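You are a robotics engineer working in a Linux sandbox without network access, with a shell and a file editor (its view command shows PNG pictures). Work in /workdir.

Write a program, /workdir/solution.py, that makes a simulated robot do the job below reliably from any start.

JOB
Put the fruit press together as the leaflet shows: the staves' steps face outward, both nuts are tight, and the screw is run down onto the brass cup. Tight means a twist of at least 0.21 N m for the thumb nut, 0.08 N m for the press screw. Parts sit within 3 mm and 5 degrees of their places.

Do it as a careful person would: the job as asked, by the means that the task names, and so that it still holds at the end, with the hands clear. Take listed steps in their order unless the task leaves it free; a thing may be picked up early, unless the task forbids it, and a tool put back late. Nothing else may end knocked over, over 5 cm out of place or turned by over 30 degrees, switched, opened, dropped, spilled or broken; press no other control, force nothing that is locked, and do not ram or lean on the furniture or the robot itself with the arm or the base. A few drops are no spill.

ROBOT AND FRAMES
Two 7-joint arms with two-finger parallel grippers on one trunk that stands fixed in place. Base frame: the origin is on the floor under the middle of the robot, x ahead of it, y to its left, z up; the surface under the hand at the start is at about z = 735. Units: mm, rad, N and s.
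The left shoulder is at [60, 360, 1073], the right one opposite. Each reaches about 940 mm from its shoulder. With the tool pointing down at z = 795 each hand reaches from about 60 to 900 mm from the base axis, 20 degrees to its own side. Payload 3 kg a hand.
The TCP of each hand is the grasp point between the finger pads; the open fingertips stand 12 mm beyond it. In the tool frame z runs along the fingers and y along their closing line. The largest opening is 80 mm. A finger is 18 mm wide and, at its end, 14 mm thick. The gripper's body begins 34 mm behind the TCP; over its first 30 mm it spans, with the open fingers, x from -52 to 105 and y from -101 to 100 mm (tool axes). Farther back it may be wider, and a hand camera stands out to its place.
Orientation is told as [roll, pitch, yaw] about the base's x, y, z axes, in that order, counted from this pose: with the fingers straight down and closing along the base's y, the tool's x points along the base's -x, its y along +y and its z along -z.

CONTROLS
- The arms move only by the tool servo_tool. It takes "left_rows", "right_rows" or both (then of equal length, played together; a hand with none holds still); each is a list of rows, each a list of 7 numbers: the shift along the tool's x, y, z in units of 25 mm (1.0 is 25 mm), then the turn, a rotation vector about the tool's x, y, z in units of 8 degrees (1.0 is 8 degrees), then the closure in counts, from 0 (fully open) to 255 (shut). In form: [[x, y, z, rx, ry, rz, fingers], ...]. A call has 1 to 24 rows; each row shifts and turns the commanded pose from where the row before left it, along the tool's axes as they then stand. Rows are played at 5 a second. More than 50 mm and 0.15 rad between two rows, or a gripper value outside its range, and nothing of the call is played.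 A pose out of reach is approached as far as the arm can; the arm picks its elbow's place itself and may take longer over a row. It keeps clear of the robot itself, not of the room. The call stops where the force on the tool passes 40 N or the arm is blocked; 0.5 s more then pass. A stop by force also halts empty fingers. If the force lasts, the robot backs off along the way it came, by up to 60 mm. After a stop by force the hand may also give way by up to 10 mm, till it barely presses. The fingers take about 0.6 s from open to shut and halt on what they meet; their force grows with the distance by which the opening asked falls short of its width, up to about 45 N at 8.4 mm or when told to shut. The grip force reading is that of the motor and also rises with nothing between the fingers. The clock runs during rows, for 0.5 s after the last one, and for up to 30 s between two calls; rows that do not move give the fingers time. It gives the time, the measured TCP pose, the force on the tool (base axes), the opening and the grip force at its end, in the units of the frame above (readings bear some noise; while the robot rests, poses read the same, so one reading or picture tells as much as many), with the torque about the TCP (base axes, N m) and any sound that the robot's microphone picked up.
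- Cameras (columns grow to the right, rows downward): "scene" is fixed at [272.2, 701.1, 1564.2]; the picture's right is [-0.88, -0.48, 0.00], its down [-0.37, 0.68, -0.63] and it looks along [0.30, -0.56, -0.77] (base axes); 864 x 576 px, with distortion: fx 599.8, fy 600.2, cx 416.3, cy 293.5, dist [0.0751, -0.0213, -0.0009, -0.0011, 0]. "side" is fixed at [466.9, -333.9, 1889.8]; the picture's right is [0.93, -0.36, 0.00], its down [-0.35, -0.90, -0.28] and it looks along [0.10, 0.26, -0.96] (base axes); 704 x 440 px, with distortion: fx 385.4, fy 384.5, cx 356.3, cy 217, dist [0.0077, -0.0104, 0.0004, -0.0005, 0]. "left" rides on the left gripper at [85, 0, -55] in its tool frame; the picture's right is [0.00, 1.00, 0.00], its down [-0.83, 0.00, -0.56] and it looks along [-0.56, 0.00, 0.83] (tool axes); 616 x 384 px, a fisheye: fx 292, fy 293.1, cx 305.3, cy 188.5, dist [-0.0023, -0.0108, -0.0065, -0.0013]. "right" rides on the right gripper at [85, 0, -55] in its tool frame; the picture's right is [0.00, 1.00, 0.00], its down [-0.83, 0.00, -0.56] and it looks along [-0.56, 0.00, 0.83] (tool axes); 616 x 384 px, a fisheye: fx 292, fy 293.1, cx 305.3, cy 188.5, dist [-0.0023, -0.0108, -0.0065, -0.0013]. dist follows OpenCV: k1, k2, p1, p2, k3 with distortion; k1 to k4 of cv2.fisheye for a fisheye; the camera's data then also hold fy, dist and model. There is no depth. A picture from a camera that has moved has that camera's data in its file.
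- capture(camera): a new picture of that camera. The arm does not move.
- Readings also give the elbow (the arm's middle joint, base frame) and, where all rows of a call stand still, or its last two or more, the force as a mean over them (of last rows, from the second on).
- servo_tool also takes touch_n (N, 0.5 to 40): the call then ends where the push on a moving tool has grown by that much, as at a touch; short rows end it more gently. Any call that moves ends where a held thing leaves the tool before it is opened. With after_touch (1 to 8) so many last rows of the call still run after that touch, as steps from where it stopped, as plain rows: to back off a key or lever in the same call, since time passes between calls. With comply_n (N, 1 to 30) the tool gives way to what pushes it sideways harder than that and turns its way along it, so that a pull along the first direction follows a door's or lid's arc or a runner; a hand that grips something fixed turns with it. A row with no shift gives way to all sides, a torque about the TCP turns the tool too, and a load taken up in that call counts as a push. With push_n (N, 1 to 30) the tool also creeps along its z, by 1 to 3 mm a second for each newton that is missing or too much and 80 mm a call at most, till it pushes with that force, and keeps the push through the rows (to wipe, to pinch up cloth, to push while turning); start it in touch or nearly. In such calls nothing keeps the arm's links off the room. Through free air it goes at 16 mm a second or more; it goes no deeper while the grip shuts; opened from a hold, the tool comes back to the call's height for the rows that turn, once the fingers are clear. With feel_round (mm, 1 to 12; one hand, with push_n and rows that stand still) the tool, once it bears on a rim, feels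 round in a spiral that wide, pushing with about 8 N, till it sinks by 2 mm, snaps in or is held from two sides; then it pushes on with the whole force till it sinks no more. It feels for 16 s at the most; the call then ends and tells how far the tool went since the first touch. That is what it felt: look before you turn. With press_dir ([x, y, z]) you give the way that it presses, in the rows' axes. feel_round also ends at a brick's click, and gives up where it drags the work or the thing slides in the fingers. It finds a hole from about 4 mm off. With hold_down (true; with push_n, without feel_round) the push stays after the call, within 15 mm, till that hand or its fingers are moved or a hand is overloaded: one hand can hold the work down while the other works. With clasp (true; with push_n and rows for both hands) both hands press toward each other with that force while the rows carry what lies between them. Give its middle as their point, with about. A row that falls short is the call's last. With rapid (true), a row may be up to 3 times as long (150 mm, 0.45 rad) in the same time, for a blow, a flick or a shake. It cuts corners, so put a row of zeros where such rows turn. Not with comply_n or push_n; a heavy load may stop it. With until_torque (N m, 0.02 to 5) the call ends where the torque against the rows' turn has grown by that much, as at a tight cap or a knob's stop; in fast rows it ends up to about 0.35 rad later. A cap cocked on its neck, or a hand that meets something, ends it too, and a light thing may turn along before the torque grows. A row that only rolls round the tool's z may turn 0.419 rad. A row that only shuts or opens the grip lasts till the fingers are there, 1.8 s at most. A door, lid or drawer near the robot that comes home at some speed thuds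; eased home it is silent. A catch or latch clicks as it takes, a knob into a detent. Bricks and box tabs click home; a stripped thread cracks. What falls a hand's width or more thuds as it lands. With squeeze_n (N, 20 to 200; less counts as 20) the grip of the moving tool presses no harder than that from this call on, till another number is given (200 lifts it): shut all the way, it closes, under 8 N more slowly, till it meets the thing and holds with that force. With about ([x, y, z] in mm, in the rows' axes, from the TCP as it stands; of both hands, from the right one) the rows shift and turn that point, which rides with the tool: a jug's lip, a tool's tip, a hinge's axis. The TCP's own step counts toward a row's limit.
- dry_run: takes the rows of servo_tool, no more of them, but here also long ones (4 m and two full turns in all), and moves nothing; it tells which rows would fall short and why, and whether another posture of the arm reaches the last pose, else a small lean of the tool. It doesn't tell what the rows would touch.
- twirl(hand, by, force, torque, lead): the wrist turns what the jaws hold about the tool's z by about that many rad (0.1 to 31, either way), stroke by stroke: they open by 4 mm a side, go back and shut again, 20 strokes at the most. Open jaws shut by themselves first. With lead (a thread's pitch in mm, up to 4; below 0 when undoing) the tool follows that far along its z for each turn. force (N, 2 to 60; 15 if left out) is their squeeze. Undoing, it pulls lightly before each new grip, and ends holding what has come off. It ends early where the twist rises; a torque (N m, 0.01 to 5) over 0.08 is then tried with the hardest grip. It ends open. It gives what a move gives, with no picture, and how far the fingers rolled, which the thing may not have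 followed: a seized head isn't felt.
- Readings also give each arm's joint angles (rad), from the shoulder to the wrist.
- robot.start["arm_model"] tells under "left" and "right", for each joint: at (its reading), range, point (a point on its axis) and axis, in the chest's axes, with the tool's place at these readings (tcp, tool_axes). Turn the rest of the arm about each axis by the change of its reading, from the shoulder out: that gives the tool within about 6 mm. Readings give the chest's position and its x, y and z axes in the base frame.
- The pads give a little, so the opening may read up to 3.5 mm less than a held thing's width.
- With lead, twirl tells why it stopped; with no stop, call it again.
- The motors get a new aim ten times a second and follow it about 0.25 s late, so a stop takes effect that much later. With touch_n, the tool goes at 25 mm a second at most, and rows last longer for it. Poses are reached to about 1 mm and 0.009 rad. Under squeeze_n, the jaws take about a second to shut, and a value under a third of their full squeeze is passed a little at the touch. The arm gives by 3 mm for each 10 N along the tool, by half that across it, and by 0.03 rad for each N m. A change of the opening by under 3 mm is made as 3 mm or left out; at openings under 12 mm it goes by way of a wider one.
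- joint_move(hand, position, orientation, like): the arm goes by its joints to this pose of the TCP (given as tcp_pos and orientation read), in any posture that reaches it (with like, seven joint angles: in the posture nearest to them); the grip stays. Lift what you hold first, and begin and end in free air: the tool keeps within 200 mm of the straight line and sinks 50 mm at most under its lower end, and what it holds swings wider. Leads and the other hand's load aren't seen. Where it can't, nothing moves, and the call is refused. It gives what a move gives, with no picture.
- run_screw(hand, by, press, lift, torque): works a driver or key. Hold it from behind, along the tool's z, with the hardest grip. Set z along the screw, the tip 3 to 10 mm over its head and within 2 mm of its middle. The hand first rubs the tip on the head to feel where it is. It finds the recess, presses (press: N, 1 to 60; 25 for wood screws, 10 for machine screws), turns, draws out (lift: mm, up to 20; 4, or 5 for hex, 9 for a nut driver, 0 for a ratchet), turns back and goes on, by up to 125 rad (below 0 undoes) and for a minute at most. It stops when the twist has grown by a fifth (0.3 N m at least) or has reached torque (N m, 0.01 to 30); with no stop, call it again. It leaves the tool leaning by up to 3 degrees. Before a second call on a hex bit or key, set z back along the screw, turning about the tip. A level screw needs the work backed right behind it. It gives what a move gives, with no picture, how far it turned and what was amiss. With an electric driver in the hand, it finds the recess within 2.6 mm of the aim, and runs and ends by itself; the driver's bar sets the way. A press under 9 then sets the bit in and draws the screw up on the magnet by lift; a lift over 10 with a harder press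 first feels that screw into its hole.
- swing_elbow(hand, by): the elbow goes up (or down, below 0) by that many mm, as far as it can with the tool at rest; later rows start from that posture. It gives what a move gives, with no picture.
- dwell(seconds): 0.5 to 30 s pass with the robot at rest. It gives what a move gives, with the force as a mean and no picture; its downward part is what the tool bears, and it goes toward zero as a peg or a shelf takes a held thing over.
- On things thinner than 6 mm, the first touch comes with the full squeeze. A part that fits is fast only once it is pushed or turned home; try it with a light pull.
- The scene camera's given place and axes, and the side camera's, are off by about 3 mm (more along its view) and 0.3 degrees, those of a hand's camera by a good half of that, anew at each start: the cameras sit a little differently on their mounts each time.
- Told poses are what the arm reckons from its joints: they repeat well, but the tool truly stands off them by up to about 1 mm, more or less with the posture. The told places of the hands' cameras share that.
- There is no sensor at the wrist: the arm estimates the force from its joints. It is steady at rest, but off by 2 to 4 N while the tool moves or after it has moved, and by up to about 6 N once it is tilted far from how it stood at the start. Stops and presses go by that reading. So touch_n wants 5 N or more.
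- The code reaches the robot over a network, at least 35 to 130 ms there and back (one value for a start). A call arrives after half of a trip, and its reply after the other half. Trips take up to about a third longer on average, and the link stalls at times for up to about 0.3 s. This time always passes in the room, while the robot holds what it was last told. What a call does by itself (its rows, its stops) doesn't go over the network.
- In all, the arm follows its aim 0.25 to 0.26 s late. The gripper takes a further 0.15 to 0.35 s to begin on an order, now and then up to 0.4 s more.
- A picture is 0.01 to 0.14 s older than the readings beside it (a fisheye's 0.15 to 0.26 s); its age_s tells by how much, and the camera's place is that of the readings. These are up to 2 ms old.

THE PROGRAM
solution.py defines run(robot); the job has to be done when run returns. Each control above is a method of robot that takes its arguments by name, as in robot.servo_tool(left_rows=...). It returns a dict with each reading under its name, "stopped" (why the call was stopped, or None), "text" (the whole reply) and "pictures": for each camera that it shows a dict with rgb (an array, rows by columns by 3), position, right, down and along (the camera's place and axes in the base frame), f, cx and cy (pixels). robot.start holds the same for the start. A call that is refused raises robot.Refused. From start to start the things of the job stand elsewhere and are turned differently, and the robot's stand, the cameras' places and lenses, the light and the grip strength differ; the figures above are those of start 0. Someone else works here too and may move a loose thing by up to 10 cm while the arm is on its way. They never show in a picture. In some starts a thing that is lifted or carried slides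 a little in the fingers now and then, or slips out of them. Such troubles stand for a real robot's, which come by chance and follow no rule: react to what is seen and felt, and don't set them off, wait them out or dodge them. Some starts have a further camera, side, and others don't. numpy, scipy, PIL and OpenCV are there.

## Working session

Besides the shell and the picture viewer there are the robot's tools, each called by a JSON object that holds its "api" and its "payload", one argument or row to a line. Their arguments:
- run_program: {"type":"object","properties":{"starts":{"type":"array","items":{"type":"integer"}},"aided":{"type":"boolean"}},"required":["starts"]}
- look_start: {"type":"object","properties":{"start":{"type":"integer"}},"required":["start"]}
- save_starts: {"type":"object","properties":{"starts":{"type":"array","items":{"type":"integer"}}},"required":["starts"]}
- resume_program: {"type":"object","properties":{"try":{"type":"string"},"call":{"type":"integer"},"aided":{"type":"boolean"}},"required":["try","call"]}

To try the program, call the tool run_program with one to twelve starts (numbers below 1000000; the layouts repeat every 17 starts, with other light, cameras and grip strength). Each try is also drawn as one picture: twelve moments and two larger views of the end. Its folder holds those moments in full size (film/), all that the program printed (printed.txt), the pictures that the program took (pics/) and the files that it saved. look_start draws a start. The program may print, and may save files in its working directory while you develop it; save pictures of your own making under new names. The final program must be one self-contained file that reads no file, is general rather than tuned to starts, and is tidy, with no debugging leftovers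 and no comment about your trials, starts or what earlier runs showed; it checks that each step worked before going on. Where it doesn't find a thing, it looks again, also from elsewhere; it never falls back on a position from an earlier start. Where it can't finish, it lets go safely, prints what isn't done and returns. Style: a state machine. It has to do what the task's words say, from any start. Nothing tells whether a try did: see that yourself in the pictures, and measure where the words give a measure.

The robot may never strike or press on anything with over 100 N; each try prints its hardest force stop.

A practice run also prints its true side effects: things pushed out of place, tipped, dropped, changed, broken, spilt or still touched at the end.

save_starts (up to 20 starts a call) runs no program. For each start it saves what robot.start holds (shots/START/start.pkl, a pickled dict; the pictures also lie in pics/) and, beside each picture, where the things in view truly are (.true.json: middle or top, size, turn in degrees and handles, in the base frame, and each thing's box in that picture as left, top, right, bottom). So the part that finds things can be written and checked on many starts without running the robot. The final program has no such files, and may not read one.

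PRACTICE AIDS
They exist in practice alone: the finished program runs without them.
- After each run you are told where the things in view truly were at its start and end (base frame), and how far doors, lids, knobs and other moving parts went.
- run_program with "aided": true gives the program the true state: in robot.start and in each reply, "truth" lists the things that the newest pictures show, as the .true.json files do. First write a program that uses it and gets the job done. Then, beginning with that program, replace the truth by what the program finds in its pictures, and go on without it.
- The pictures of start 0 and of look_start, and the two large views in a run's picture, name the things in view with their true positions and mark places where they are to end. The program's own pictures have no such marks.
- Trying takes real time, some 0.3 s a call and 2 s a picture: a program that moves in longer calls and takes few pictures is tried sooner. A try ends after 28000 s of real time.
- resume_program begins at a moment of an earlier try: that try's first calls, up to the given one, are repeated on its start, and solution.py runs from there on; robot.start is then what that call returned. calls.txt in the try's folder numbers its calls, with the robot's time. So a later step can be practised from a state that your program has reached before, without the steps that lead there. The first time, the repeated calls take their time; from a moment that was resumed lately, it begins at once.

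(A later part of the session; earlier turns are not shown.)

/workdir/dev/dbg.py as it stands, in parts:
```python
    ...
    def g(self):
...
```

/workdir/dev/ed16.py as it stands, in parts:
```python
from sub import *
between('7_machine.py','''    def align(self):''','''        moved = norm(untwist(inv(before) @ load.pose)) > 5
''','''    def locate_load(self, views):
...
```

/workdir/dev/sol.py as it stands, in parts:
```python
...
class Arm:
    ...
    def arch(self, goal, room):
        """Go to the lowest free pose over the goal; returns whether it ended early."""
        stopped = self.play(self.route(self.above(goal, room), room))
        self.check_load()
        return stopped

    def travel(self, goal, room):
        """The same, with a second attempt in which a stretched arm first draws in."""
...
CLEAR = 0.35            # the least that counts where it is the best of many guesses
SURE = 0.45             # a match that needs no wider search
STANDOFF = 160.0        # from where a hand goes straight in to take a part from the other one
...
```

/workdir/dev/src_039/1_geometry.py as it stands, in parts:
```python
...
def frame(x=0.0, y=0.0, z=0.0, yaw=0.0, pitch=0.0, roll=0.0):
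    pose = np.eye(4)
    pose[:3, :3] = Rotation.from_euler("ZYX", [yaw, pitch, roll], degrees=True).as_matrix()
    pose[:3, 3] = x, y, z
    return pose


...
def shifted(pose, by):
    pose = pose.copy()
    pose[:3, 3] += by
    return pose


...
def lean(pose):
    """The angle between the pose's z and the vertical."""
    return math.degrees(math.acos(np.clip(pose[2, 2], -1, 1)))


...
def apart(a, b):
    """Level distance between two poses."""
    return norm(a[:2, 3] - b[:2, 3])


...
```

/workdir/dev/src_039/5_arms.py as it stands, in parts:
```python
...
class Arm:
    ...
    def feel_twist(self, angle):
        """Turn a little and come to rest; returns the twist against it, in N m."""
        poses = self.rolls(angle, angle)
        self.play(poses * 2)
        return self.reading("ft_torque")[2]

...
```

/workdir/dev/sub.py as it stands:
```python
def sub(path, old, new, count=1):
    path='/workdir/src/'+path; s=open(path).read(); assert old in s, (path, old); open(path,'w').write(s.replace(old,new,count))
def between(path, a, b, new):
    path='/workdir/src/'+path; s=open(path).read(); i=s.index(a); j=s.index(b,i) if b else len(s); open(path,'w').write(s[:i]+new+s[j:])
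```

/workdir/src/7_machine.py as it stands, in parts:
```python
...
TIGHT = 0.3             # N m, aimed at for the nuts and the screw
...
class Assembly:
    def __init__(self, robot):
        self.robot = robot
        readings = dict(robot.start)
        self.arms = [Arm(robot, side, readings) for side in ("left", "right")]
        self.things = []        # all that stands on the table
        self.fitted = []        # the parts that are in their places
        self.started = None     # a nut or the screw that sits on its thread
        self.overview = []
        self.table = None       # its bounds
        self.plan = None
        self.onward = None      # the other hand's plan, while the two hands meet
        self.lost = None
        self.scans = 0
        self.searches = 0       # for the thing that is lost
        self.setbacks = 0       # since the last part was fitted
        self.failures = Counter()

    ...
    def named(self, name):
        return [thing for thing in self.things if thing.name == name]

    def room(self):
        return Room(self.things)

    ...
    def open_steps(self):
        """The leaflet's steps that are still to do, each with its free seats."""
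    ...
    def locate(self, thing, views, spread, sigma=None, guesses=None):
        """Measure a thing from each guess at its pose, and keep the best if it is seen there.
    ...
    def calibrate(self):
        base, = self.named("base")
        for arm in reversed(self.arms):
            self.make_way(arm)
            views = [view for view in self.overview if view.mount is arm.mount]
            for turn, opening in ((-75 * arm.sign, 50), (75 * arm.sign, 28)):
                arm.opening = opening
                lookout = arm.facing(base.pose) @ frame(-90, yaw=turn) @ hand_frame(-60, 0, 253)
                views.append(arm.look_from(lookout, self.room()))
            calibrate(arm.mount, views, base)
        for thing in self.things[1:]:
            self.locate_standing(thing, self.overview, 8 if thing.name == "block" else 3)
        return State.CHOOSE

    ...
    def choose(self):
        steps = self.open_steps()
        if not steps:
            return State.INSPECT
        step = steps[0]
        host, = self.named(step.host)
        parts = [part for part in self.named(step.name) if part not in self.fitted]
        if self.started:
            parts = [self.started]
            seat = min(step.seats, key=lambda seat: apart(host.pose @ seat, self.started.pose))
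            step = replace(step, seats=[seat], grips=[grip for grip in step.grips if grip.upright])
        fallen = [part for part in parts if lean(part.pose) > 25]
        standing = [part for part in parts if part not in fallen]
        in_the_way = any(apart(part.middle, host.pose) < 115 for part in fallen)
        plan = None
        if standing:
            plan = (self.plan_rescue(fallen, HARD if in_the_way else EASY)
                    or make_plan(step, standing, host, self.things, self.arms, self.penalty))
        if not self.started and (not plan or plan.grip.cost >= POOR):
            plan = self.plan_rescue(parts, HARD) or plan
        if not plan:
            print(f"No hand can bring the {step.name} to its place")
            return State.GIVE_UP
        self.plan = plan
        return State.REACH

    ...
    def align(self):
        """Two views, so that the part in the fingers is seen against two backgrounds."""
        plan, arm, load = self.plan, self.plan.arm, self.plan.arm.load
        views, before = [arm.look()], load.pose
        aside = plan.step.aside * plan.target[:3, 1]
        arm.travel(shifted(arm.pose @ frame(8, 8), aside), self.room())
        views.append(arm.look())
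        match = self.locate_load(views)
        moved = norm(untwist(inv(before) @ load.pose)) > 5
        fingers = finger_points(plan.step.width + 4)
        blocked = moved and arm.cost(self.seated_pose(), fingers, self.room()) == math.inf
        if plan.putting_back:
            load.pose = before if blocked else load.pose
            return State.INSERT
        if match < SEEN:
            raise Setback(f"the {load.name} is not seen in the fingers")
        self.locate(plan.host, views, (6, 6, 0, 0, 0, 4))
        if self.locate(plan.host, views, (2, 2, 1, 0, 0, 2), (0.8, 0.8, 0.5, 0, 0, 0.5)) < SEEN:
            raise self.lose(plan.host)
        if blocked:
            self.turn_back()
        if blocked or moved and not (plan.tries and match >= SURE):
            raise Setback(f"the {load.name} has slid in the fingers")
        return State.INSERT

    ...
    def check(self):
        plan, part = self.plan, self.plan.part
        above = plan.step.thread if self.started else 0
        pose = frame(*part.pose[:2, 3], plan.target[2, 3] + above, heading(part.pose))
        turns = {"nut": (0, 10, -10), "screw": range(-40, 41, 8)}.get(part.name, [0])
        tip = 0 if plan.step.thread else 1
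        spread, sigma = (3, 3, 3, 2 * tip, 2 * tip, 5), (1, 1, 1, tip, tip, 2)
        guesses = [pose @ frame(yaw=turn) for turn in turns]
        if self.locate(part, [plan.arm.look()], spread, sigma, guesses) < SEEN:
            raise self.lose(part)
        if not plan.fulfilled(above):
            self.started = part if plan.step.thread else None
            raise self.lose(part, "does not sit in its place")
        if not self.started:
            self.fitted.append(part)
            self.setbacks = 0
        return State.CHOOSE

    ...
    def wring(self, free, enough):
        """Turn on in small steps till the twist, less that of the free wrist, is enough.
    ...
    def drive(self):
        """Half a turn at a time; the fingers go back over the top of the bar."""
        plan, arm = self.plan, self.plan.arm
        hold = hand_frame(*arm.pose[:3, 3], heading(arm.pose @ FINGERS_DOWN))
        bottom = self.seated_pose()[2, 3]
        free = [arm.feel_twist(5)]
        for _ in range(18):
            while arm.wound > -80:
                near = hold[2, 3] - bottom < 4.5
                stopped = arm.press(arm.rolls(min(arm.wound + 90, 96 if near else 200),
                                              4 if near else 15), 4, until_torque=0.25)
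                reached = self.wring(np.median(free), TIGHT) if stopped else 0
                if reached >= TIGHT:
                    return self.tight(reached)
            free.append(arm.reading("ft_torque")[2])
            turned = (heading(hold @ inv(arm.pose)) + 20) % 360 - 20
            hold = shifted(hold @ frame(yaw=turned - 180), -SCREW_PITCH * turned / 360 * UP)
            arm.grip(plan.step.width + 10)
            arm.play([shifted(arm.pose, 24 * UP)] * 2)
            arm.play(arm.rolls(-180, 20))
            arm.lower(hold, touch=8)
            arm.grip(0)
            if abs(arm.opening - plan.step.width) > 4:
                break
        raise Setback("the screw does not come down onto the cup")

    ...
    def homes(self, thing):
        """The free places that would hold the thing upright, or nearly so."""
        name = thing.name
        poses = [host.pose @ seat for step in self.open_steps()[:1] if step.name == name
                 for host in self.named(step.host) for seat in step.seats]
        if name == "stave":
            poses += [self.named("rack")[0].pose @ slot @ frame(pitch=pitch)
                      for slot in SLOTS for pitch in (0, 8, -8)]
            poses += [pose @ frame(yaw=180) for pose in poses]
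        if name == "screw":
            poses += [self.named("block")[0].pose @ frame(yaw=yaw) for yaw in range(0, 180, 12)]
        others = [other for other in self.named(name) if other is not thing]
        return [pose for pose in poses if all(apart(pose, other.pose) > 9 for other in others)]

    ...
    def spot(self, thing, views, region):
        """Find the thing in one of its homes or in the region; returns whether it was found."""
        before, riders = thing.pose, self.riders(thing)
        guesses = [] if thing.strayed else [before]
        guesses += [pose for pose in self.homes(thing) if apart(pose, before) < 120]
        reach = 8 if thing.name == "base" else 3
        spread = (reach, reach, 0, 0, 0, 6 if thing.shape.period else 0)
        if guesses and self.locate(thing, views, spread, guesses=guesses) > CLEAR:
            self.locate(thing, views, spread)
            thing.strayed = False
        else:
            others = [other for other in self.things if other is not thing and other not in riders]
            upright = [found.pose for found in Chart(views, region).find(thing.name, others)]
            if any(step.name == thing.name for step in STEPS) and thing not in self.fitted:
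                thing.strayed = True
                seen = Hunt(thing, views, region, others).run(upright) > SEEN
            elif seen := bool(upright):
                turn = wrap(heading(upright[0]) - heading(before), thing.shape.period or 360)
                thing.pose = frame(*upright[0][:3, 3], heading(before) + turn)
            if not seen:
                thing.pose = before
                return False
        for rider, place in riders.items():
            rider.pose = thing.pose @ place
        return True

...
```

```bash
cd /workdir; grep -m1 -B12 "stopped on its way" runs/040_start105/log.txt | cut -c1-230; grep -A14 "stopped on its way" runs/040_start105/log.txt | tail -15 | grep -E "=====|@|^[A-Z]" | cut -c1-150; sed -n '/def ends/,/def swing/p' src/5_arms.py; sed -n '/def fulfilled/,/^def make_plan/p' src/6_plans.py
```

```text
  #184 t385 l 11 touch_n=8 [633.1 194.0 839.5 -91.4 -0.1 -10.0] F[1.6 0.7 2.0] Tz 0.03 w 24.1  
    @185 stave m0.71 [-0.1 -0.5 0.0 0.0 0.0 -0.2] -> [630.2 195.9 743.0 178.4]
  #186 t386 l 1  [633.1 194.1 839.6 -91.3 -0.1 -10.0] F[1.7 0.6 2.0] Tz 0.03 w 7.2  
CARRY after #186 cpu 84
  #187 t388 l 4  [632.7 194.1 863.8 -91.3 -0.1 -10.0] F[1.7 0.3 1.5] Tz 0.01 w 7.2  
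  #188 t393 l 24  [740.8 44.1 1017.4 -198.9 -0.3 -10.0] F[1.5 -0.8 -0.6] Tz 0.05 w 7.2  
  #189 t395 l 3  [741.5 44.0 1000.3 -198.7 -0.3 -10.0] F[1.9 -0.6 0.5] Tz 0.1 w 7.2  
ALIGN after #189 cpu 84
  #191 t396 l 3  [743.8 36.9 998.3 -198.7 -0.2 -9.8] F[2.1 -0.9 0.7] Tz -0.02 w 7.2  left hand out of reach, approached as far as the arm can: row 1 (row 1: the arm is stretched; short by 4.0 mm and 0.0 rad)
  #192 t398 l 6  [599.5 104.9 998.4 -198.8 -0.2 -9.8] F[1.9 -1.4 1.2] Tz 0.0 w 7.2  
  #193 t399 l 3  [598.5 104.1 998.7 -198.7 -0.2 -9.8] F[1.8 -1.5 1.3] Tz 0.0 w 7.2  
  #194 t401 l 6  [741.1 36.9 999.2 -198.7 -0.4 -10.2] F[1.5 -1.5 1.3] Tz -0.02 w 7.2  left hand out of reach, approached as far as the arm can: row 4 (row 4: the arm is stretched; short by 5.0 mm and 0.0 rad)
  !!! the left arm was stopped on its way
RECOVER after #215 cpu 85
CARRY after #215 cpu 85
ALIGN after #217 cpu 85
    @220 stave(held) m0.81 [-0.5 -0.0 0.1 -0.9 -0.3 -0.2] -> [-0.5 -0.0 0.1 -0.9 -0.3 -0.2]
INSERT after #220 cpu 85
RELEASE after #222 cpu 85
CHOOSE after #224 cpu 85
    def ends(self, goal):
        """The stances here and at the goal, with headings that keep the wrist off its stops."""
        return (stance(self.pose, self.easy_yaw(self.pose) + self.wound),
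                stance(goal, self.easy_yaw(goal) + np.clip(self.wound, -8, 8)))

    def route(self, goal, room):
        """Poses up from here, along the lowest arch over all in the way, and down to the goal."""
        start, end = self.ends(goal)
        track = np.vstack([start, between(start, end, 25, 10)])
        points = self.outline()
        floor = self.CRUISE if apart(self.pose, goal) > 30 else self.MARGIN
        heights = np.array([self.above(pose_of(s), room, points, floor)[2, 3] for s in track])
        needed = np.pad(np.where(heights > track[:, 2] + 0.01, heights, 0), 1)
        track[:, 2] = heights = np.max([needed[:-2], heights, needed[2:]], axis=0)
        corners = [0]
        while corners[-1] < len(track) - 1:
            rise = heights[corners[-1] + 1:] - heights[corners[-1]]
            slopes = rise / np.arange(1, len(rise) + 1)
            corners.append(corners[-1] + 1 + np.flatnonzero(slopes > slopes.max() - 0.01)[-1])
        stops = [start, *track[corners], end]
        return [pose_of(s) for a, b in zip(stops, stops[1:]) if norm(b - a) > 0.01
                for s in [*between(a, b), b]] + [goal]

    def rows(self, poses):
        steps = [untwist(inv(a) @ b) for a, b in zip([self.pose] + poses, poses)]
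        return [(step / (25, 25, 25, 8, 8, 8)).round(5).tolist() + [self.closure] for step in steps]

    def can_carry(self, pick, put):
        """Whether the arm, from its present posture, would get to the one pose and the other."""
        here, end = self.ends(put)
        low, lift = stance(pick, here[3]), np.r_[100 * UP, 0, 0, 0]
        stops = [here, low, low + lift, end + lift, end]
        poses = [pose_of(s) for a, b in zip(stops, stops[1:]) for s in between(a, b, 150, 25)]
        reply = self.robot.dry_run(**{f"{self.side}_rows": self.rows(poses)})
        return f"{self.side} hand would fall short" not in reply

    def call(self, control, **arguments):
        """Run one of the robot's controls; returns whether it ended early."""
        reply = getattr(self.robot, control)(**arguments)
        self.readings.update(reply)
        if "left the tool" in reply["text"]:
            self.call("dwell", seconds=0.8)     # till the fingers have shut
        return bool(reply["stopped"]) or "out of reach" in reply["text"]

    def play(self, poses, **options):
        rows = self.rows(poses)
        return any(self.call("servo_tool", **{f"{self.side}_rows": rows[i:i + 24]}, **options)
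                   for i in range(0, len(rows), 24))

    def move(self, goal, step=45.0, **options):
        """Go straight to the goal and come to rest; returns whether it ended early."""
        return self.play(straight(self.pose, goal, step) + [goal], **options)

    def arch(self, goal, room):
        """Go to the lowest free pose over the goal; returns whether it ended early."""
        stopped = self.play(self.route(self.above(goal, room), room))
        self.check_load()
        return stopped

    def travel(self, goal, room):
        """The same, with a second attempt in which a stretched arm first draws in."""
        if self.arch(goal, room):
            for pose in (self.pose, goal):
                excess = max(0, norm(self.wrist(pose) - self.shoulder) - 560)
                self.arch(shifted(pose, -excess * self.facing(pose)[:3, 0]), room)
            if self.arch(goal, room):
                raise Setback(f"the {self.side} arm was stopped on its way")

    def look_from(self, goal, room):
        """A view from over the goal, or from as near to it as the arm gets."""
        with suppress(Setback):
            self.travel(goal, room)
        return self.look()

    def swing(self, goal):
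    def fulfilled(self, above=0.0):
        """Whether the part sits in its seat, or so far above it."""
        pose, period = self.part.pose, self.part.shape.period
        turn = wrap(heading(pose) - heading(self.target), period) if period else 0
        return (apart(pose, self.target) < 3 and abs(pose[2, 3] - self.target[2, 3] - above) < 3
                and lean(pose) < 5 and (abs(turn) < 4 or self.step.thread > 0))

    def take_up(self):
        """From now on the part is the arm's load."""
        shape = self.part.shape.moved(inv(self.grip.pose))
        self.arm.load = Thing(self.part.name, shape, np.eye(4), held=True)

    def reversed(self, room, table):
        """The plan that puts the part back where it stood; one that had fallen, in the open."""
        seat = self.clear_place(room, table) if self.part.strayed else self.part.pose
        step = Step(self.step.name, TABLETOP.name, [], 52, self.step.width, [], play=self.step.play)
        return Plan(step, self.arm, self.part, self.grip, TABLETOP, seat)

    def clear_place(self, room, table):
        """A pose for the part, leaning as it did, just above a free spot that both hands reach."""
        points, fingers = surface(self.part.shape.solids, 8), finger_points(self.step.opening)
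        bottom = at_height(self.part.middle, apply(self.part.pose, points)[:, 2].min())
        rated = []
        for x, y in itertools.product(*(np.arange(low + 75, high - 75, 30) for low, high in table)):
            far = math.hypot(x - self.arm.shoulder[0], abs(y) + abs(self.arm.shoulder[1]))
            effort = (max(0, far - 680) / 30) ** 2 - room.free(frame(x, y, TABLE + 10)) / 8
            for yaw in range(0, 360, 45) if far < 900 else []:
                seat = frame(x, y, TABLE + 12, yaw) @ inv(bottom) @ self.part.pose
                crowded = 25 - room.gaps(apply(seat, points) - 10 * UP, 25).min()
                awkward = self.arm.cost(seat @ self.grip.pose, fingers, room)
                rated.append((effort + crowded + awkward, seat))
        return min(rated, key=first)[1]


def make_plan(step, parts, host, things, arms, penalty):
```

```bash
cd /workdir/dev; cp -r ../src src_040; python3 - <<'E'
from sub import *
f='7_machine.py'
sub(f,'''        arm.travel(shifted(arm.pose @ frame(8, 8), aside), self.room())
''','''        arm.arch(shifted(arm.pose @ frame(8, 8), aside), self.room())
''')
between(f,'''        if self.started:
            parts = [self.started]''','''        fallen = [part''','''        self.started = None
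        for part, seat in itertools.product(parts, step.seats if step.thread else []):
            if apart(part.pose, host.pose @ seat) < 5 and lean(part.pose) < 10:
                self.started, parts = part, [part]
                step = replace(step, seats=[seat], grips=[g for g in step.grips if g.upright])
''')
sub(f,'''            self.started = part if plan.step.thread else None
''','')
sub(f,'''                reached = self.wring(np.median(free), TIGHT) if stopped else 0
                if reached >= TIGHT:
''','''                enough = TIGHT if near else 2 * TIGHT
                reached = self.wring(np.median(free), enough) if stopped else 0
                if reached >= enough:
''')
sub(f,'''        """Half a turn at a time; the fingers go back over the top of the bar."""
''','''        """Half a turn at a time; the fingers go back over the top of the bar.

        While the screw should still be clear of the cup, only a much harder twist is believed.
        """
''')
between(f,'''        name = thing.name
        poses = [host.pose''','''        if name == "stave":
            poses +=''','''        name, poses, (step, *_) = thing.name, [], self.open_steps()
        if name == step.name:
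            turns = range(0, thing.shape.period, 12) if step.thread else [0]
            poses += [self.named(step.host)[0].pose @ seat @ frame(z=z, yaw=yaw) for yaw in turns
                      for seat in step.seats for z in np.arange(0, step.thread + 1, 5)]
''')
sub(f,'''        spread = (reach, reach, 0, 0, 0, 6 if thing.shape.period else 0)
        if guesses and''','''        rise = 3 if thing.name in ("nut", "screw") else 0
        spread = (reach, reach, rise, 0, 0, 6 if thing.shape.period else 0)
        if guesses and''')
E
cd ..; ./build.sh; grep -n -A3 "^def apart" src/1_geometry.py; grep -n "self.started" src/7_machine.py; grep -B12 -m2 "did not go in" runs/040_start107/log.txt | grep -E "@|#" | cut -c1-200 | sed -E 's/ w [0-9.]+ *$//'; grep -A8 "did not go in" runs/040_start107/log.txt | grep "held" | tail -3
```

```text
98:def apart(a, b):
99-    """Level distance between two poses."""
100-    return norm(a[:2, 3] - b[:2, 3])
101-
56:        self.started = None     # a nut or the screw that sits on its thread
209:        self.started = None
212:                self.started, parts = part, [part]
221:        if not self.started and (not plan or plan.grip.cost >= POOR):
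263:        return self.screwing() if part is self.started else State.CARRY
334:            self.started = plan.part
356:        above = plan.step.thread if self.started else 0
366:        if not self.started:
501:        self.started = None
554:        if arm.load and arm.opening < 3 and not self.started:
560:        if arm.load and not self.started:
571:        if self.started:
707:        if self.plan and self.plan.arm.load and not self.started:
  #149 t342 r 4  [569.4 20.9 865.5 88.2 0.2 30.1] F[-0.6 -2.4 1.4] Tz 0.12
  #150 t347 r 24  [587.3 -212.9 1000.8 169.5 -0.1 30.4] F[1.1 0.7 0.2] Tz 0.15
  #151 t348 r 4  [588.0 -213.8 996.9 169.4 -0.1 30.4] F[-0.4 -1.0 0.0] Tz 0.26
ALIGN after #151 cpu 118
  #153 t350 r 3  [593.2 -222.8 1018.4 169.4 -0.2 30.2] F[0.5 0.3 0.8] Tz -0.21
    @154 stave(held) m0.46 [-1.4 0.1 -0.8 0.6 0.2 0.0] -> [-1.4 0.1 -0.8 0.6 0.2 0.0]
    @154 base m0.78 [-0.3 -0.0 0.0 0.0 0.0 -0.2] -> [600.2 -160.9 735.2 -82.8]
    @154 base m0.77 [0.0 0.0 -0.0 0.0 0.0 -0.0] -> [600.3 -160.9 735.2 -82.8]
INSERT after #154 cpu 119
  #155 t356 r 24 touch_n=10 [589.8 -213.3 915.4 169.3 0.7 29.6] F[-0.5 -0.1 0.3] Tz 0.2
  #156 t357 r 4 touch_n=10 [590.3 -213.7 906.5 169.3 0.7 29.6] F[0.3 1.4 1.0] Tz 0.03 w 6.5  stopped in row 4 (right hand): TOUCH
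  #157 t358 r 4 touch_n=10 [589.6 -212.6 906.4 169.2 0.7 29.6] F[0.9 1.2 2.1] Tz 0.0 w 6.5  stopped in row 4 (right hand): TOUCH
ALIGN after #159 cpu 119
  #161 t364 r 3  [593.8 -222.1 1013.9 169.3 0.7 29.7] F[1.5 -0.2 -0.2] Tz 0.13
    @162 stave(held) m0.44 [-1.1 -0.0 -0.1 0.8 0.8 1.0] -> [-2.5 0.1 -0.9 1.3 1.0 1.0]
    @162 stave(held) m0.71 [-0.2 0.4 11.5 1.5 -4.6 0.7] -> [-2.5 0.2 10.6 2.9 -3.5 1.6]
    @162 base m0.78 [0.0 -0.1 0.0 0.0 0.0 0.0] -> [600.2 -161.0 735.2 -82.8]
    @162 base m0.78 [0.0 -0.0 0.1 0.0 0.0 -0.0] -> [600.2 -161.0 735.3 -82.8]
INSERT after #162 cpu 131
  #163 t380 r 24 touch_n=10 [584.8 -210.5 914.9 169.9 3.2 33.6] F[1.9 0.7 0.1] Tz 0.18
  #164 t381 r 2 touch_n=10 [585.0 -210.5 909.7 169.9 3.2 33.6] F[0.0 -0.1 -0.4] Tz 0.23
  #165 t383 r 11 touch_n=6 [583.8 -210.6 905.3 170.1 3.9 33.7] F[1.4 0.3 0.0] Tz 0.04 w 6.5  stopped in row 5 (right hand): TOUCH
  #166 t384 r 9 touch_n=6 [583.1 -210.8 905.3 170.1 3.7 33.3] F[0.5 -0.6 0.0] Tz 0.11 w 6.5  stopped in row 4 (right hand): TOUCH
  #167 t401 r 2 push_n=8 feel_round=3 [580.5 -208.7 903.7 170.4 3.5 33.9] F[1.3 -0.5 8.1] Tz 0.0 w 6.5  the right tool went since the first touch: [-2.5, 1.9, -1.3]
    @162 stave(held) m0.71 [-0.2 0.4 11.5 1.5 -4.6 0.7] -> [-2.5 0.2 10.6 2.9 -3.5 1.6]
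    @172 stave(held) m0.68 [0.4 -0.0 -1.5 0.6 3.2 0.1] -> [-2.0 0.3 9.1 3.4 -0.3 1.8]
    @172 stave(held) m0.69 [0.3 -0.0 -0.2 0.0 -0.1 -0.1] -> [-1.6 0.2 8.9 3.5 -0.4 1.7]
```

```bash
cd /workdir; sed -i 's/^SURE = 0.45 /SURE = 0.55 /' src/7_machine.py; ./build.sh; awk 'length>100' dev/sol.py; cat dev/resume.py; python3 dev/resume.py 040_start109 436 SEARCH; sed -n '434,438p' runs/040_start109/calls.txt | cut -c1-120
```

```text
import sys,pickle,base64,subprocess
run,n=sys.argv[1],int(sys.argv[2])
C=[c for c in pickle.load(open(f'/workdir/runs/{run}/events.pkl','rb'))['checks'] if c[0]<=n and (len(sys.argv)<4 or c[1]==sys.argv[3])][-1]
subprocess.run('./build.sh 1 dev/dbg.py',shell=True,cwd='/workdir')
open('/workdir/solution.py','a').write(f"\n_RESUME=({C[0]},{C[1]!r},{base64.b64encode(C[2])!r})\n")
if len(sys.argv)>4: open('/workdir/solution.py','a').write(open(sys.argv[4]).read())
print('resume',run,'call',C[0],C[1],len(C[2]))
resume 040_start109 call 436 SEARCH 5114
434 1150.0 s dwell
435 1151.2 s servo_tool
436 1152.8 s servo_tool
437 1152.9 s capture
438 1157.0 s servo_tool
```

{"api": "resume_program", "payload": {
  "try": "040_start109",
  "call": 436
}}

```text
start 109: the program ran to its end; ended at 1426 s after 144 calls; force stops 0; side effects: none; picture: runs/041_start109/film.png
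truly, at the start (base frame, mm): press base middle [569.0, 60.0, 837.0], turned -88.0 degrees; stave middle [380.0, 321.0, 793.0], turned -105.0 degrees; stave middle [367.0, 270.0, 793.0], turned -105.0 degrees; stave middle [421.0, 310.0, 793.0], turned -105.0 degrees; stave middle [407.0, 259.0, 793.0], turned -105.0 degrees; stave middle [461.0, 299.0, 793.0], turned -105.0 degrees; stave middle [448.0, 249.0, 793.0], turned -105.0 degrees; stave middle [502.0, 288.0, 793.0], turned -105.0 degrees; stave middle [489.0, 238.0, 793.0], turned -105.0 degrees; stave middle [543.0, 277.0, 793.0], turned -105.0 degrees; stave middle [529.0, 227.0, 793.0], turned -105.0 degrees; wide hoop middle [431.0, 527.0, 743.0], turned -101.0 degrees; narrow hoop middle [719.0, 452.0, 743.0], turned -1.0 degrees; pressing plate middle [434.0, -147.0, 771.0], turned 159.0 degrees; thrust cup middle [581.0, -123.0, 743.0], turned -115.0 degrees; press beam middle [676.0, -212.0, 748.0], turned 81.0 degrees
truly, at the end (base frame, mm): press base middle [568.0, 60.0, 837.0], turned -89.0 degrees; stave middle [623.0, 29.0, 830.0], turned 55.0 degrees; stave middle [534.0, 27.0, 830.0], turned -53.0 degrees; stave middle [560.0, 114.0, 830.0], turned -161.0 degrees; stave middle [522.0, 60.0, 830.0], turned -89.0 degrees; stave middle [633.0, 62.0, 830.0], turned 92.0 degrees; stave middle [596.0, 8.0, 830.0], turned 19.0 degrees; stave middle [532.0, 92.0, 830.0], turned -125.0 degrees; stave middle [594.0, 114.0, 830.0], turned 163.0 degrees; stave middle [622.0, 95.0, 830.0], turned 127.0 degrees; stave middle [562.0, 7.0, 830.0], turned -17.0 degrees; wide hoop middle [577.0, 60.0, 806.0], turned -179.0 degrees; narrow hoop middle [579.0, 60.0, 870.0], turned 1.0 degrees;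 pressing plate middle [579.0, 60.0, 834.0], turned -154.0 degrees; thrust cup middle [578.0, 61.0, 866.0], turned -79.0 degrees; press beam middle [578.0, 61.0, 920.0], turned 91.0 degrees
Found the screw again
The screw is tight: 0.31 N m
CHECK: the screw does not sit in its place
Found the screw again
The screw is tight: 0.34 N m
The press is put together
time 1425.8 cpu 39
```

```bash
cd /workdir; grep -n "does not sit" runs/041_start109/log.txt; grep -E "@|=====|!!!" runs/041_start109/log.txt | cut -c1-130 | head -20; awk '/^RELEASE/{exit} {print}' runs/041_start109/log.txt | grep -E "push_n|r 2 |l 2 " | tail -22 | cut -c1-170 | sed -E 's/F\[[^]]*\]//; s/push_n=4 until_torque=0.25/P/'; echo; tac runs/041_start109/log.txt | awk '/^RELEASE/{f=1} f' | head -14 | tac | cut -c1-170 | sed -E 's/F\[[^]]*\]//; s/push_n=4 until_torque=0.25/P/'
```

```text
117:  !!! the screw does not sit in its place
    @443 base m0.78 [-2.2 -1.6 0.0 0.0 0.0 -0.2] -> [577.5 60.5 735.4 -88.8]
    @443 base m0.80 [0.0 0.0 0.0 0.0 0.0 -0.0] -> [577.5 60.5 735.4 -88.8]
    @443 screw m0.68 [1.4 -0.9 -67.5 0.3 -0.3 0.0] -> [577.3 60.2 894.4 -133.9]
    @443 screw m0.68 [-0.0 -0.0 -0.0 -0.0 0.0 -0.0] -> [577.3 60.2 894.4 -133.9]
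===== screw left grip [0.0 0.0 112.0 0.0 0.0 0.0] () seat [0 0 -32 0 0 180]
    @445 screw m0.69 [-0.2 0.0 0.0 -0.0 -0.0 0.1] -> [577.5 60.3 894.4 -133.8]
    @448 screw m0.62 [-0.2 -0.1 0.0 0.0 0.0 -0.3] -> [577.5 60.6 894.4 -134.1]
    @545 screw m0.59 [-1.1 0.1 1.0 0.1 0.1 13.2] -> [577.8 61.3 875.3 -88.6]
  !!! the screw does not sit in its place
    @555 base m0.82 [0.1 0.0 0.0 0.0 0.0 0.1] -> [577.5 60.4 735.4 -88.7]
    @555 base m0.82 [-0.0 -0.0 0.0 0.0 0.0 0.0] -> [577.5 60.4 735.4 -88.7]
    @555 screw m0.65 [0.3 -0.4 -0.2 0.0 0.0 0.0] -> [577.4 60.9 875.1 -88.5]
    @555 screw m0.65 [0.0 0.1 -0.0 0.0 0.0 0.1] -> [577.5 60.9 875.1 -88.4]
===== screw right grip [0.0 0.0 112.0 0.0 0.0 0.0] () seat [0 0 -32 0 0 0]
    @558 screw m0.47 [-1.0 -0.6 0.0 0.0 0.0 0.4] -> [578.0 59.9 875.1 91.9]
    @561 screw m0.63 [0.4 0.1 0.0 0.0 0.0 -0.3] -> [577.9 60.3 875.1 91.7]
    @572 screw m0.56 [-0.7 0.4 0.5 0.1 -0.4 15.0] -> [577.4 59.0 876.2 91.6]
    @579 base m0.72 [0.9 0.5 0.0 0.0 0.0 0.1] -> [578.1 59.5 735.4 -88.6]
    @579 wide hoop m0.51 [0.8 -0.4 -1.3 0.0 -0.0 0.0] -> [576.6 59.2 797.4 -178.6]
    @579 narrow hoop m0.48 [-0.2 -0.4 -1.5 0.0 0.0 -0.0] -> [578.9 59.6 861.6 -178.8]
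  #521 t1328 l 2  [578.1 60.6 987.2 -38.8 -0.1 -0.1]  Tz -0.25 w 23.1  
  #522 t1329 l 2  [578.1 60.6 987.2 -40.5 -0.1 -0.1]  Tz -0.04 w 23.1  
  #523 t1330 l 2  [578.0 60.6 987.2 -42.2 -0.1 -0.1]  Tz 0.12 w 23.1  
  #524 t1331 l 2  [578.0 60.6 987.2 -43.8 -0.1 -0.1]  Tz -0.01 w 23.1  
  #525 t1332 l 2  [578.0 60.4 986.8 -45.3 -0.1 -0.1]  Tz 0.03 w 23.1  
  #526 t1333 l 2  [578.0 60.4 986.8 -46.8 -0.1 -0.1]  Tz -0.06 w 23.1  
  #527 t1334 l 2  [578.0 60.4 986.8 -48.4 -0.1 -0.1]  Tz -0.02 w 23.1  
  #528 t1335 l 2  [578.0 60.4 986.8 -50.1 -0.1 -0.1]  Tz -0.14 w 23.1  
  #529 t1336 l 2  [578.0 60.4 986.8 -51.8 -0.1 -0.1]  Tz -0.01 w 23.1  
  #530 t1337 l 2  [578.0 60.4 986.7 -53.4 -0.1 -0.1]  Tz 0.05 w 23.1  
  #531 t1338 l 2  [578.0 60.4 986.7 -54.9 -0.1 -0.1]  Tz -0.07 w 23.1  
  #532 t1339 l 2  [578.0 60.4 986.7 -56.4 -0.1 -0.1]  Tz 0.03 w 23.1  
  #533 t1340 l 2  [578.0 60.4 986.7 -58.0 -0.1 -0.1]  Tz -0.03 w 23.1  
  #534 t1341 l 2  [578.0 60.4 986.7 -59.7 -0.1 -0.1]  Tz -0.05 w 23.1  
  #535 t1342 l 2  [578.0 60.3 986.7 -61.3 -0.1 -0.1]  Tz -0.04 w 23.1  
  #536 t1343 l 2  [578.0 60.3 986.6 -62.8 -0.1 -0.1]  Tz -0.02 w 23.1  
  #537 t1344 l 2  [577.9 60.3 986.6 -64.4 -0.1 -0.1]  Tz -0.04 w 23.1  
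  #538 t1347 l 24 P [577.7 60.1 986.3 -96.6 0.0 -0.2]  Tz -0.1 w 23.1  stopped in row 10 (left hand): the torque grew by the amoun
  #539 t1348 l 2  [577.7 60.1 986.3 -97.6 -0.0 -0.2]  Tz 0.1 w 23.1  
  #540 t1349 l 2  [577.7 60.1 986.3 -99.5 -0.0 -0.2]  Tz 0.05 w 23.1  
  #541 t1350 l 2  [577.7 60.2 986.3 -100.1 0.0 -0.2]  Tz 0.32 w 23.1  
  #542 t1351 l 2  [577.7 60.4 986.3 -101.8 -0.1 -0.1]  Tz 0.48 w 23.1  

    @558 screw m0.47 [-1.0 -0.6 0.0 0.0 0.0 0.4] -> [578.0 59.9 875.1 91.9]
GRASP after #559 cpu 37
  #560 t1400 r 11 touch_n=8 [578.4 59.5 987.4 92.0 0.2 0.3]  Tz -0.04 w 40.0  
    @561 screw m0.63 [0.4 0.1 0.0 0.0 0.0 -0.3] -> [577.9 60.3 875.1 91.7]
  #562 t1401 r 1  [578.0 59.5 987.6 92.1 0.2 0.3]  Tz -0.07 w 23.1  
DRIVE after #562 cpu 37
  #563 t1402 r 2  [577.9 59.1 987.7 87.2 -0.1 0.4]  Tz 0.18 w 23.1  
  #564 t1403 r 22 P [577.9 59.7 987.7 84.1 -0.2 0.4]  Tz 0.07 w 23.1  stopped in row 3 (right hand): the torque grew by the amount
  #565 t1404 r 2  [577.8 60.0 987.6 82.7 -0.2 0.4]  Tz 0.24 w 23.1  
  #566 t1405 r 2  [577.8 60.1 987.5 81.2 -0.2 0.4]  Tz 0.16 w 23.1  
  #567 t1406 r 2  [577.8 60.2 987.5 80.0 -0.2 0.4]  Tz 0.46 w 23.1  
  #568 t1407 r 2  [577.8 60.3 987.6 78.5 -0.2 0.4]  Tz 0.52 w 23.1  
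  #569 t1408 r 2  [577.9 60.4 987.7 76.6 -0.1 0.4]  Tz 0.59 w 23.1  
RELEASE after #569 cpu 37
```

```bash
cd /workdir/dev; python3 - <<'E'
from sub import *
f='7_machine.py'
sub(f,'''        self.locate(plan.host, views, (6, 6, 0, 0, 0, 4))
''','''        for thing in self.named("base") + [plan.host] * (plan.host.name != "base"):
            self.locate(thing, views, (6, 6, 0, 0, 0, 4))
''')
sub(f,'''        free = [arm.feel_twist(5)]
''','''        free = [arm.feel_twist(2) for _ in range(4)][1:]
''')
E
cd ..; sed -n '/    def align/,/    def insert/p' src/7_machine.py;  sed -n '/def press/,/def check_load/p' src/5_arms.py
```

```text
    def align(self):
        """Two views, so that the part in the fingers is seen against two backgrounds."""
        plan, arm, load = self.plan, self.plan.arm, self.plan.arm.load
        views, before = [arm.look()], load.pose
        aside = plan.step.aside * plan.target[:3, 1]
        arm.arch(shifted(arm.pose @ frame(8, 8), aside), self.room())
        views.append(arm.look())
        match = self.locate_load(views)
        moved = norm(untwist(inv(before) @ load.pose)) > 5
        fingers = finger_points(plan.step.width + 4)
        blocked = moved and arm.cost(self.seated_pose(), fingers, self.room()) == math.inf
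        if plan.putting_back:
            load.pose = before if blocked else load.pose
            return State.INSERT
        if match < SEEN:
            raise Setback(f"the {load.name} is not seen in the fingers")
        for thing in self.named("base") + [plan.host] * (plan.host.name != "base"):
            self.locate(thing, views, (6, 6, 0, 0, 0, 4))
        if self.locate(plan.host, views, (2, 2, 1, 0, 0, 2), (0.8, 0.8, 0.5, 0, 0, 0.5)) < SEEN:
            raise self.lose(plan.host)
        if blocked:
            self.turn_back()
        if blocked or moved and not (plan.tries and match >= SURE):
            raise Setback(f"the {load.name} has slid in the fingers")
        return State.INSERT

    def insert(self):
    def press(self, poses, force, **options):
        """Play the poses while pushing straight down."""
        down = (-UP @ self.pose[:3, :3]).round(4).tolist()
        return self.play(poses, push_n=force, press_dir=down, **options)

    def rolls(self, angle, step):
        """The poses that turn the tool clockwise about its own axis."""
        count = math.ceil(abs(angle) / step)
        return [self.pose @ frame(yaw=angle * (k + 1) / count) for k in range(count)]

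    def feel_twist(self, angle):
        """Turn a little and come to rest; returns the twist against it, in N m."""
        poses = self.rolls(angle, angle)
        self.play(poses * 2)
        return self.reading("ft_torque")[2]

    def check_load(self):
```

```bash
cd /workdir/dev; python3 - <<'E'
from sub import *
f='7_machine.py'
sub(f,'''        for thing in self.named("base") + [plan.host] * (plan.host.name != "base"):
''','''        base, = self.named("base")
        for thing in [base] if plan.host is base else [base, plan.host]:
''')
E
cd ..; ./build.sh 1 dev/dbg.py; cp -r src dev/src_042; python3 -c "import ast;ast.parse(open('solution.py').read())"; tail -c 300 solution.py
```

```text
xc(); L(traceback.format_exc())
    pickle.dump(dict(events=_events, looks=_looks, checks=_checks, things=[(t.name, t.pose) for t in A.things], mounts={a.side: a.mount.pose for a in A.arms}), open('events.pkl', 'wb'))
    print('time', A.arms[0].readings['time'], 'cpu', round(_time.process_time()))
```

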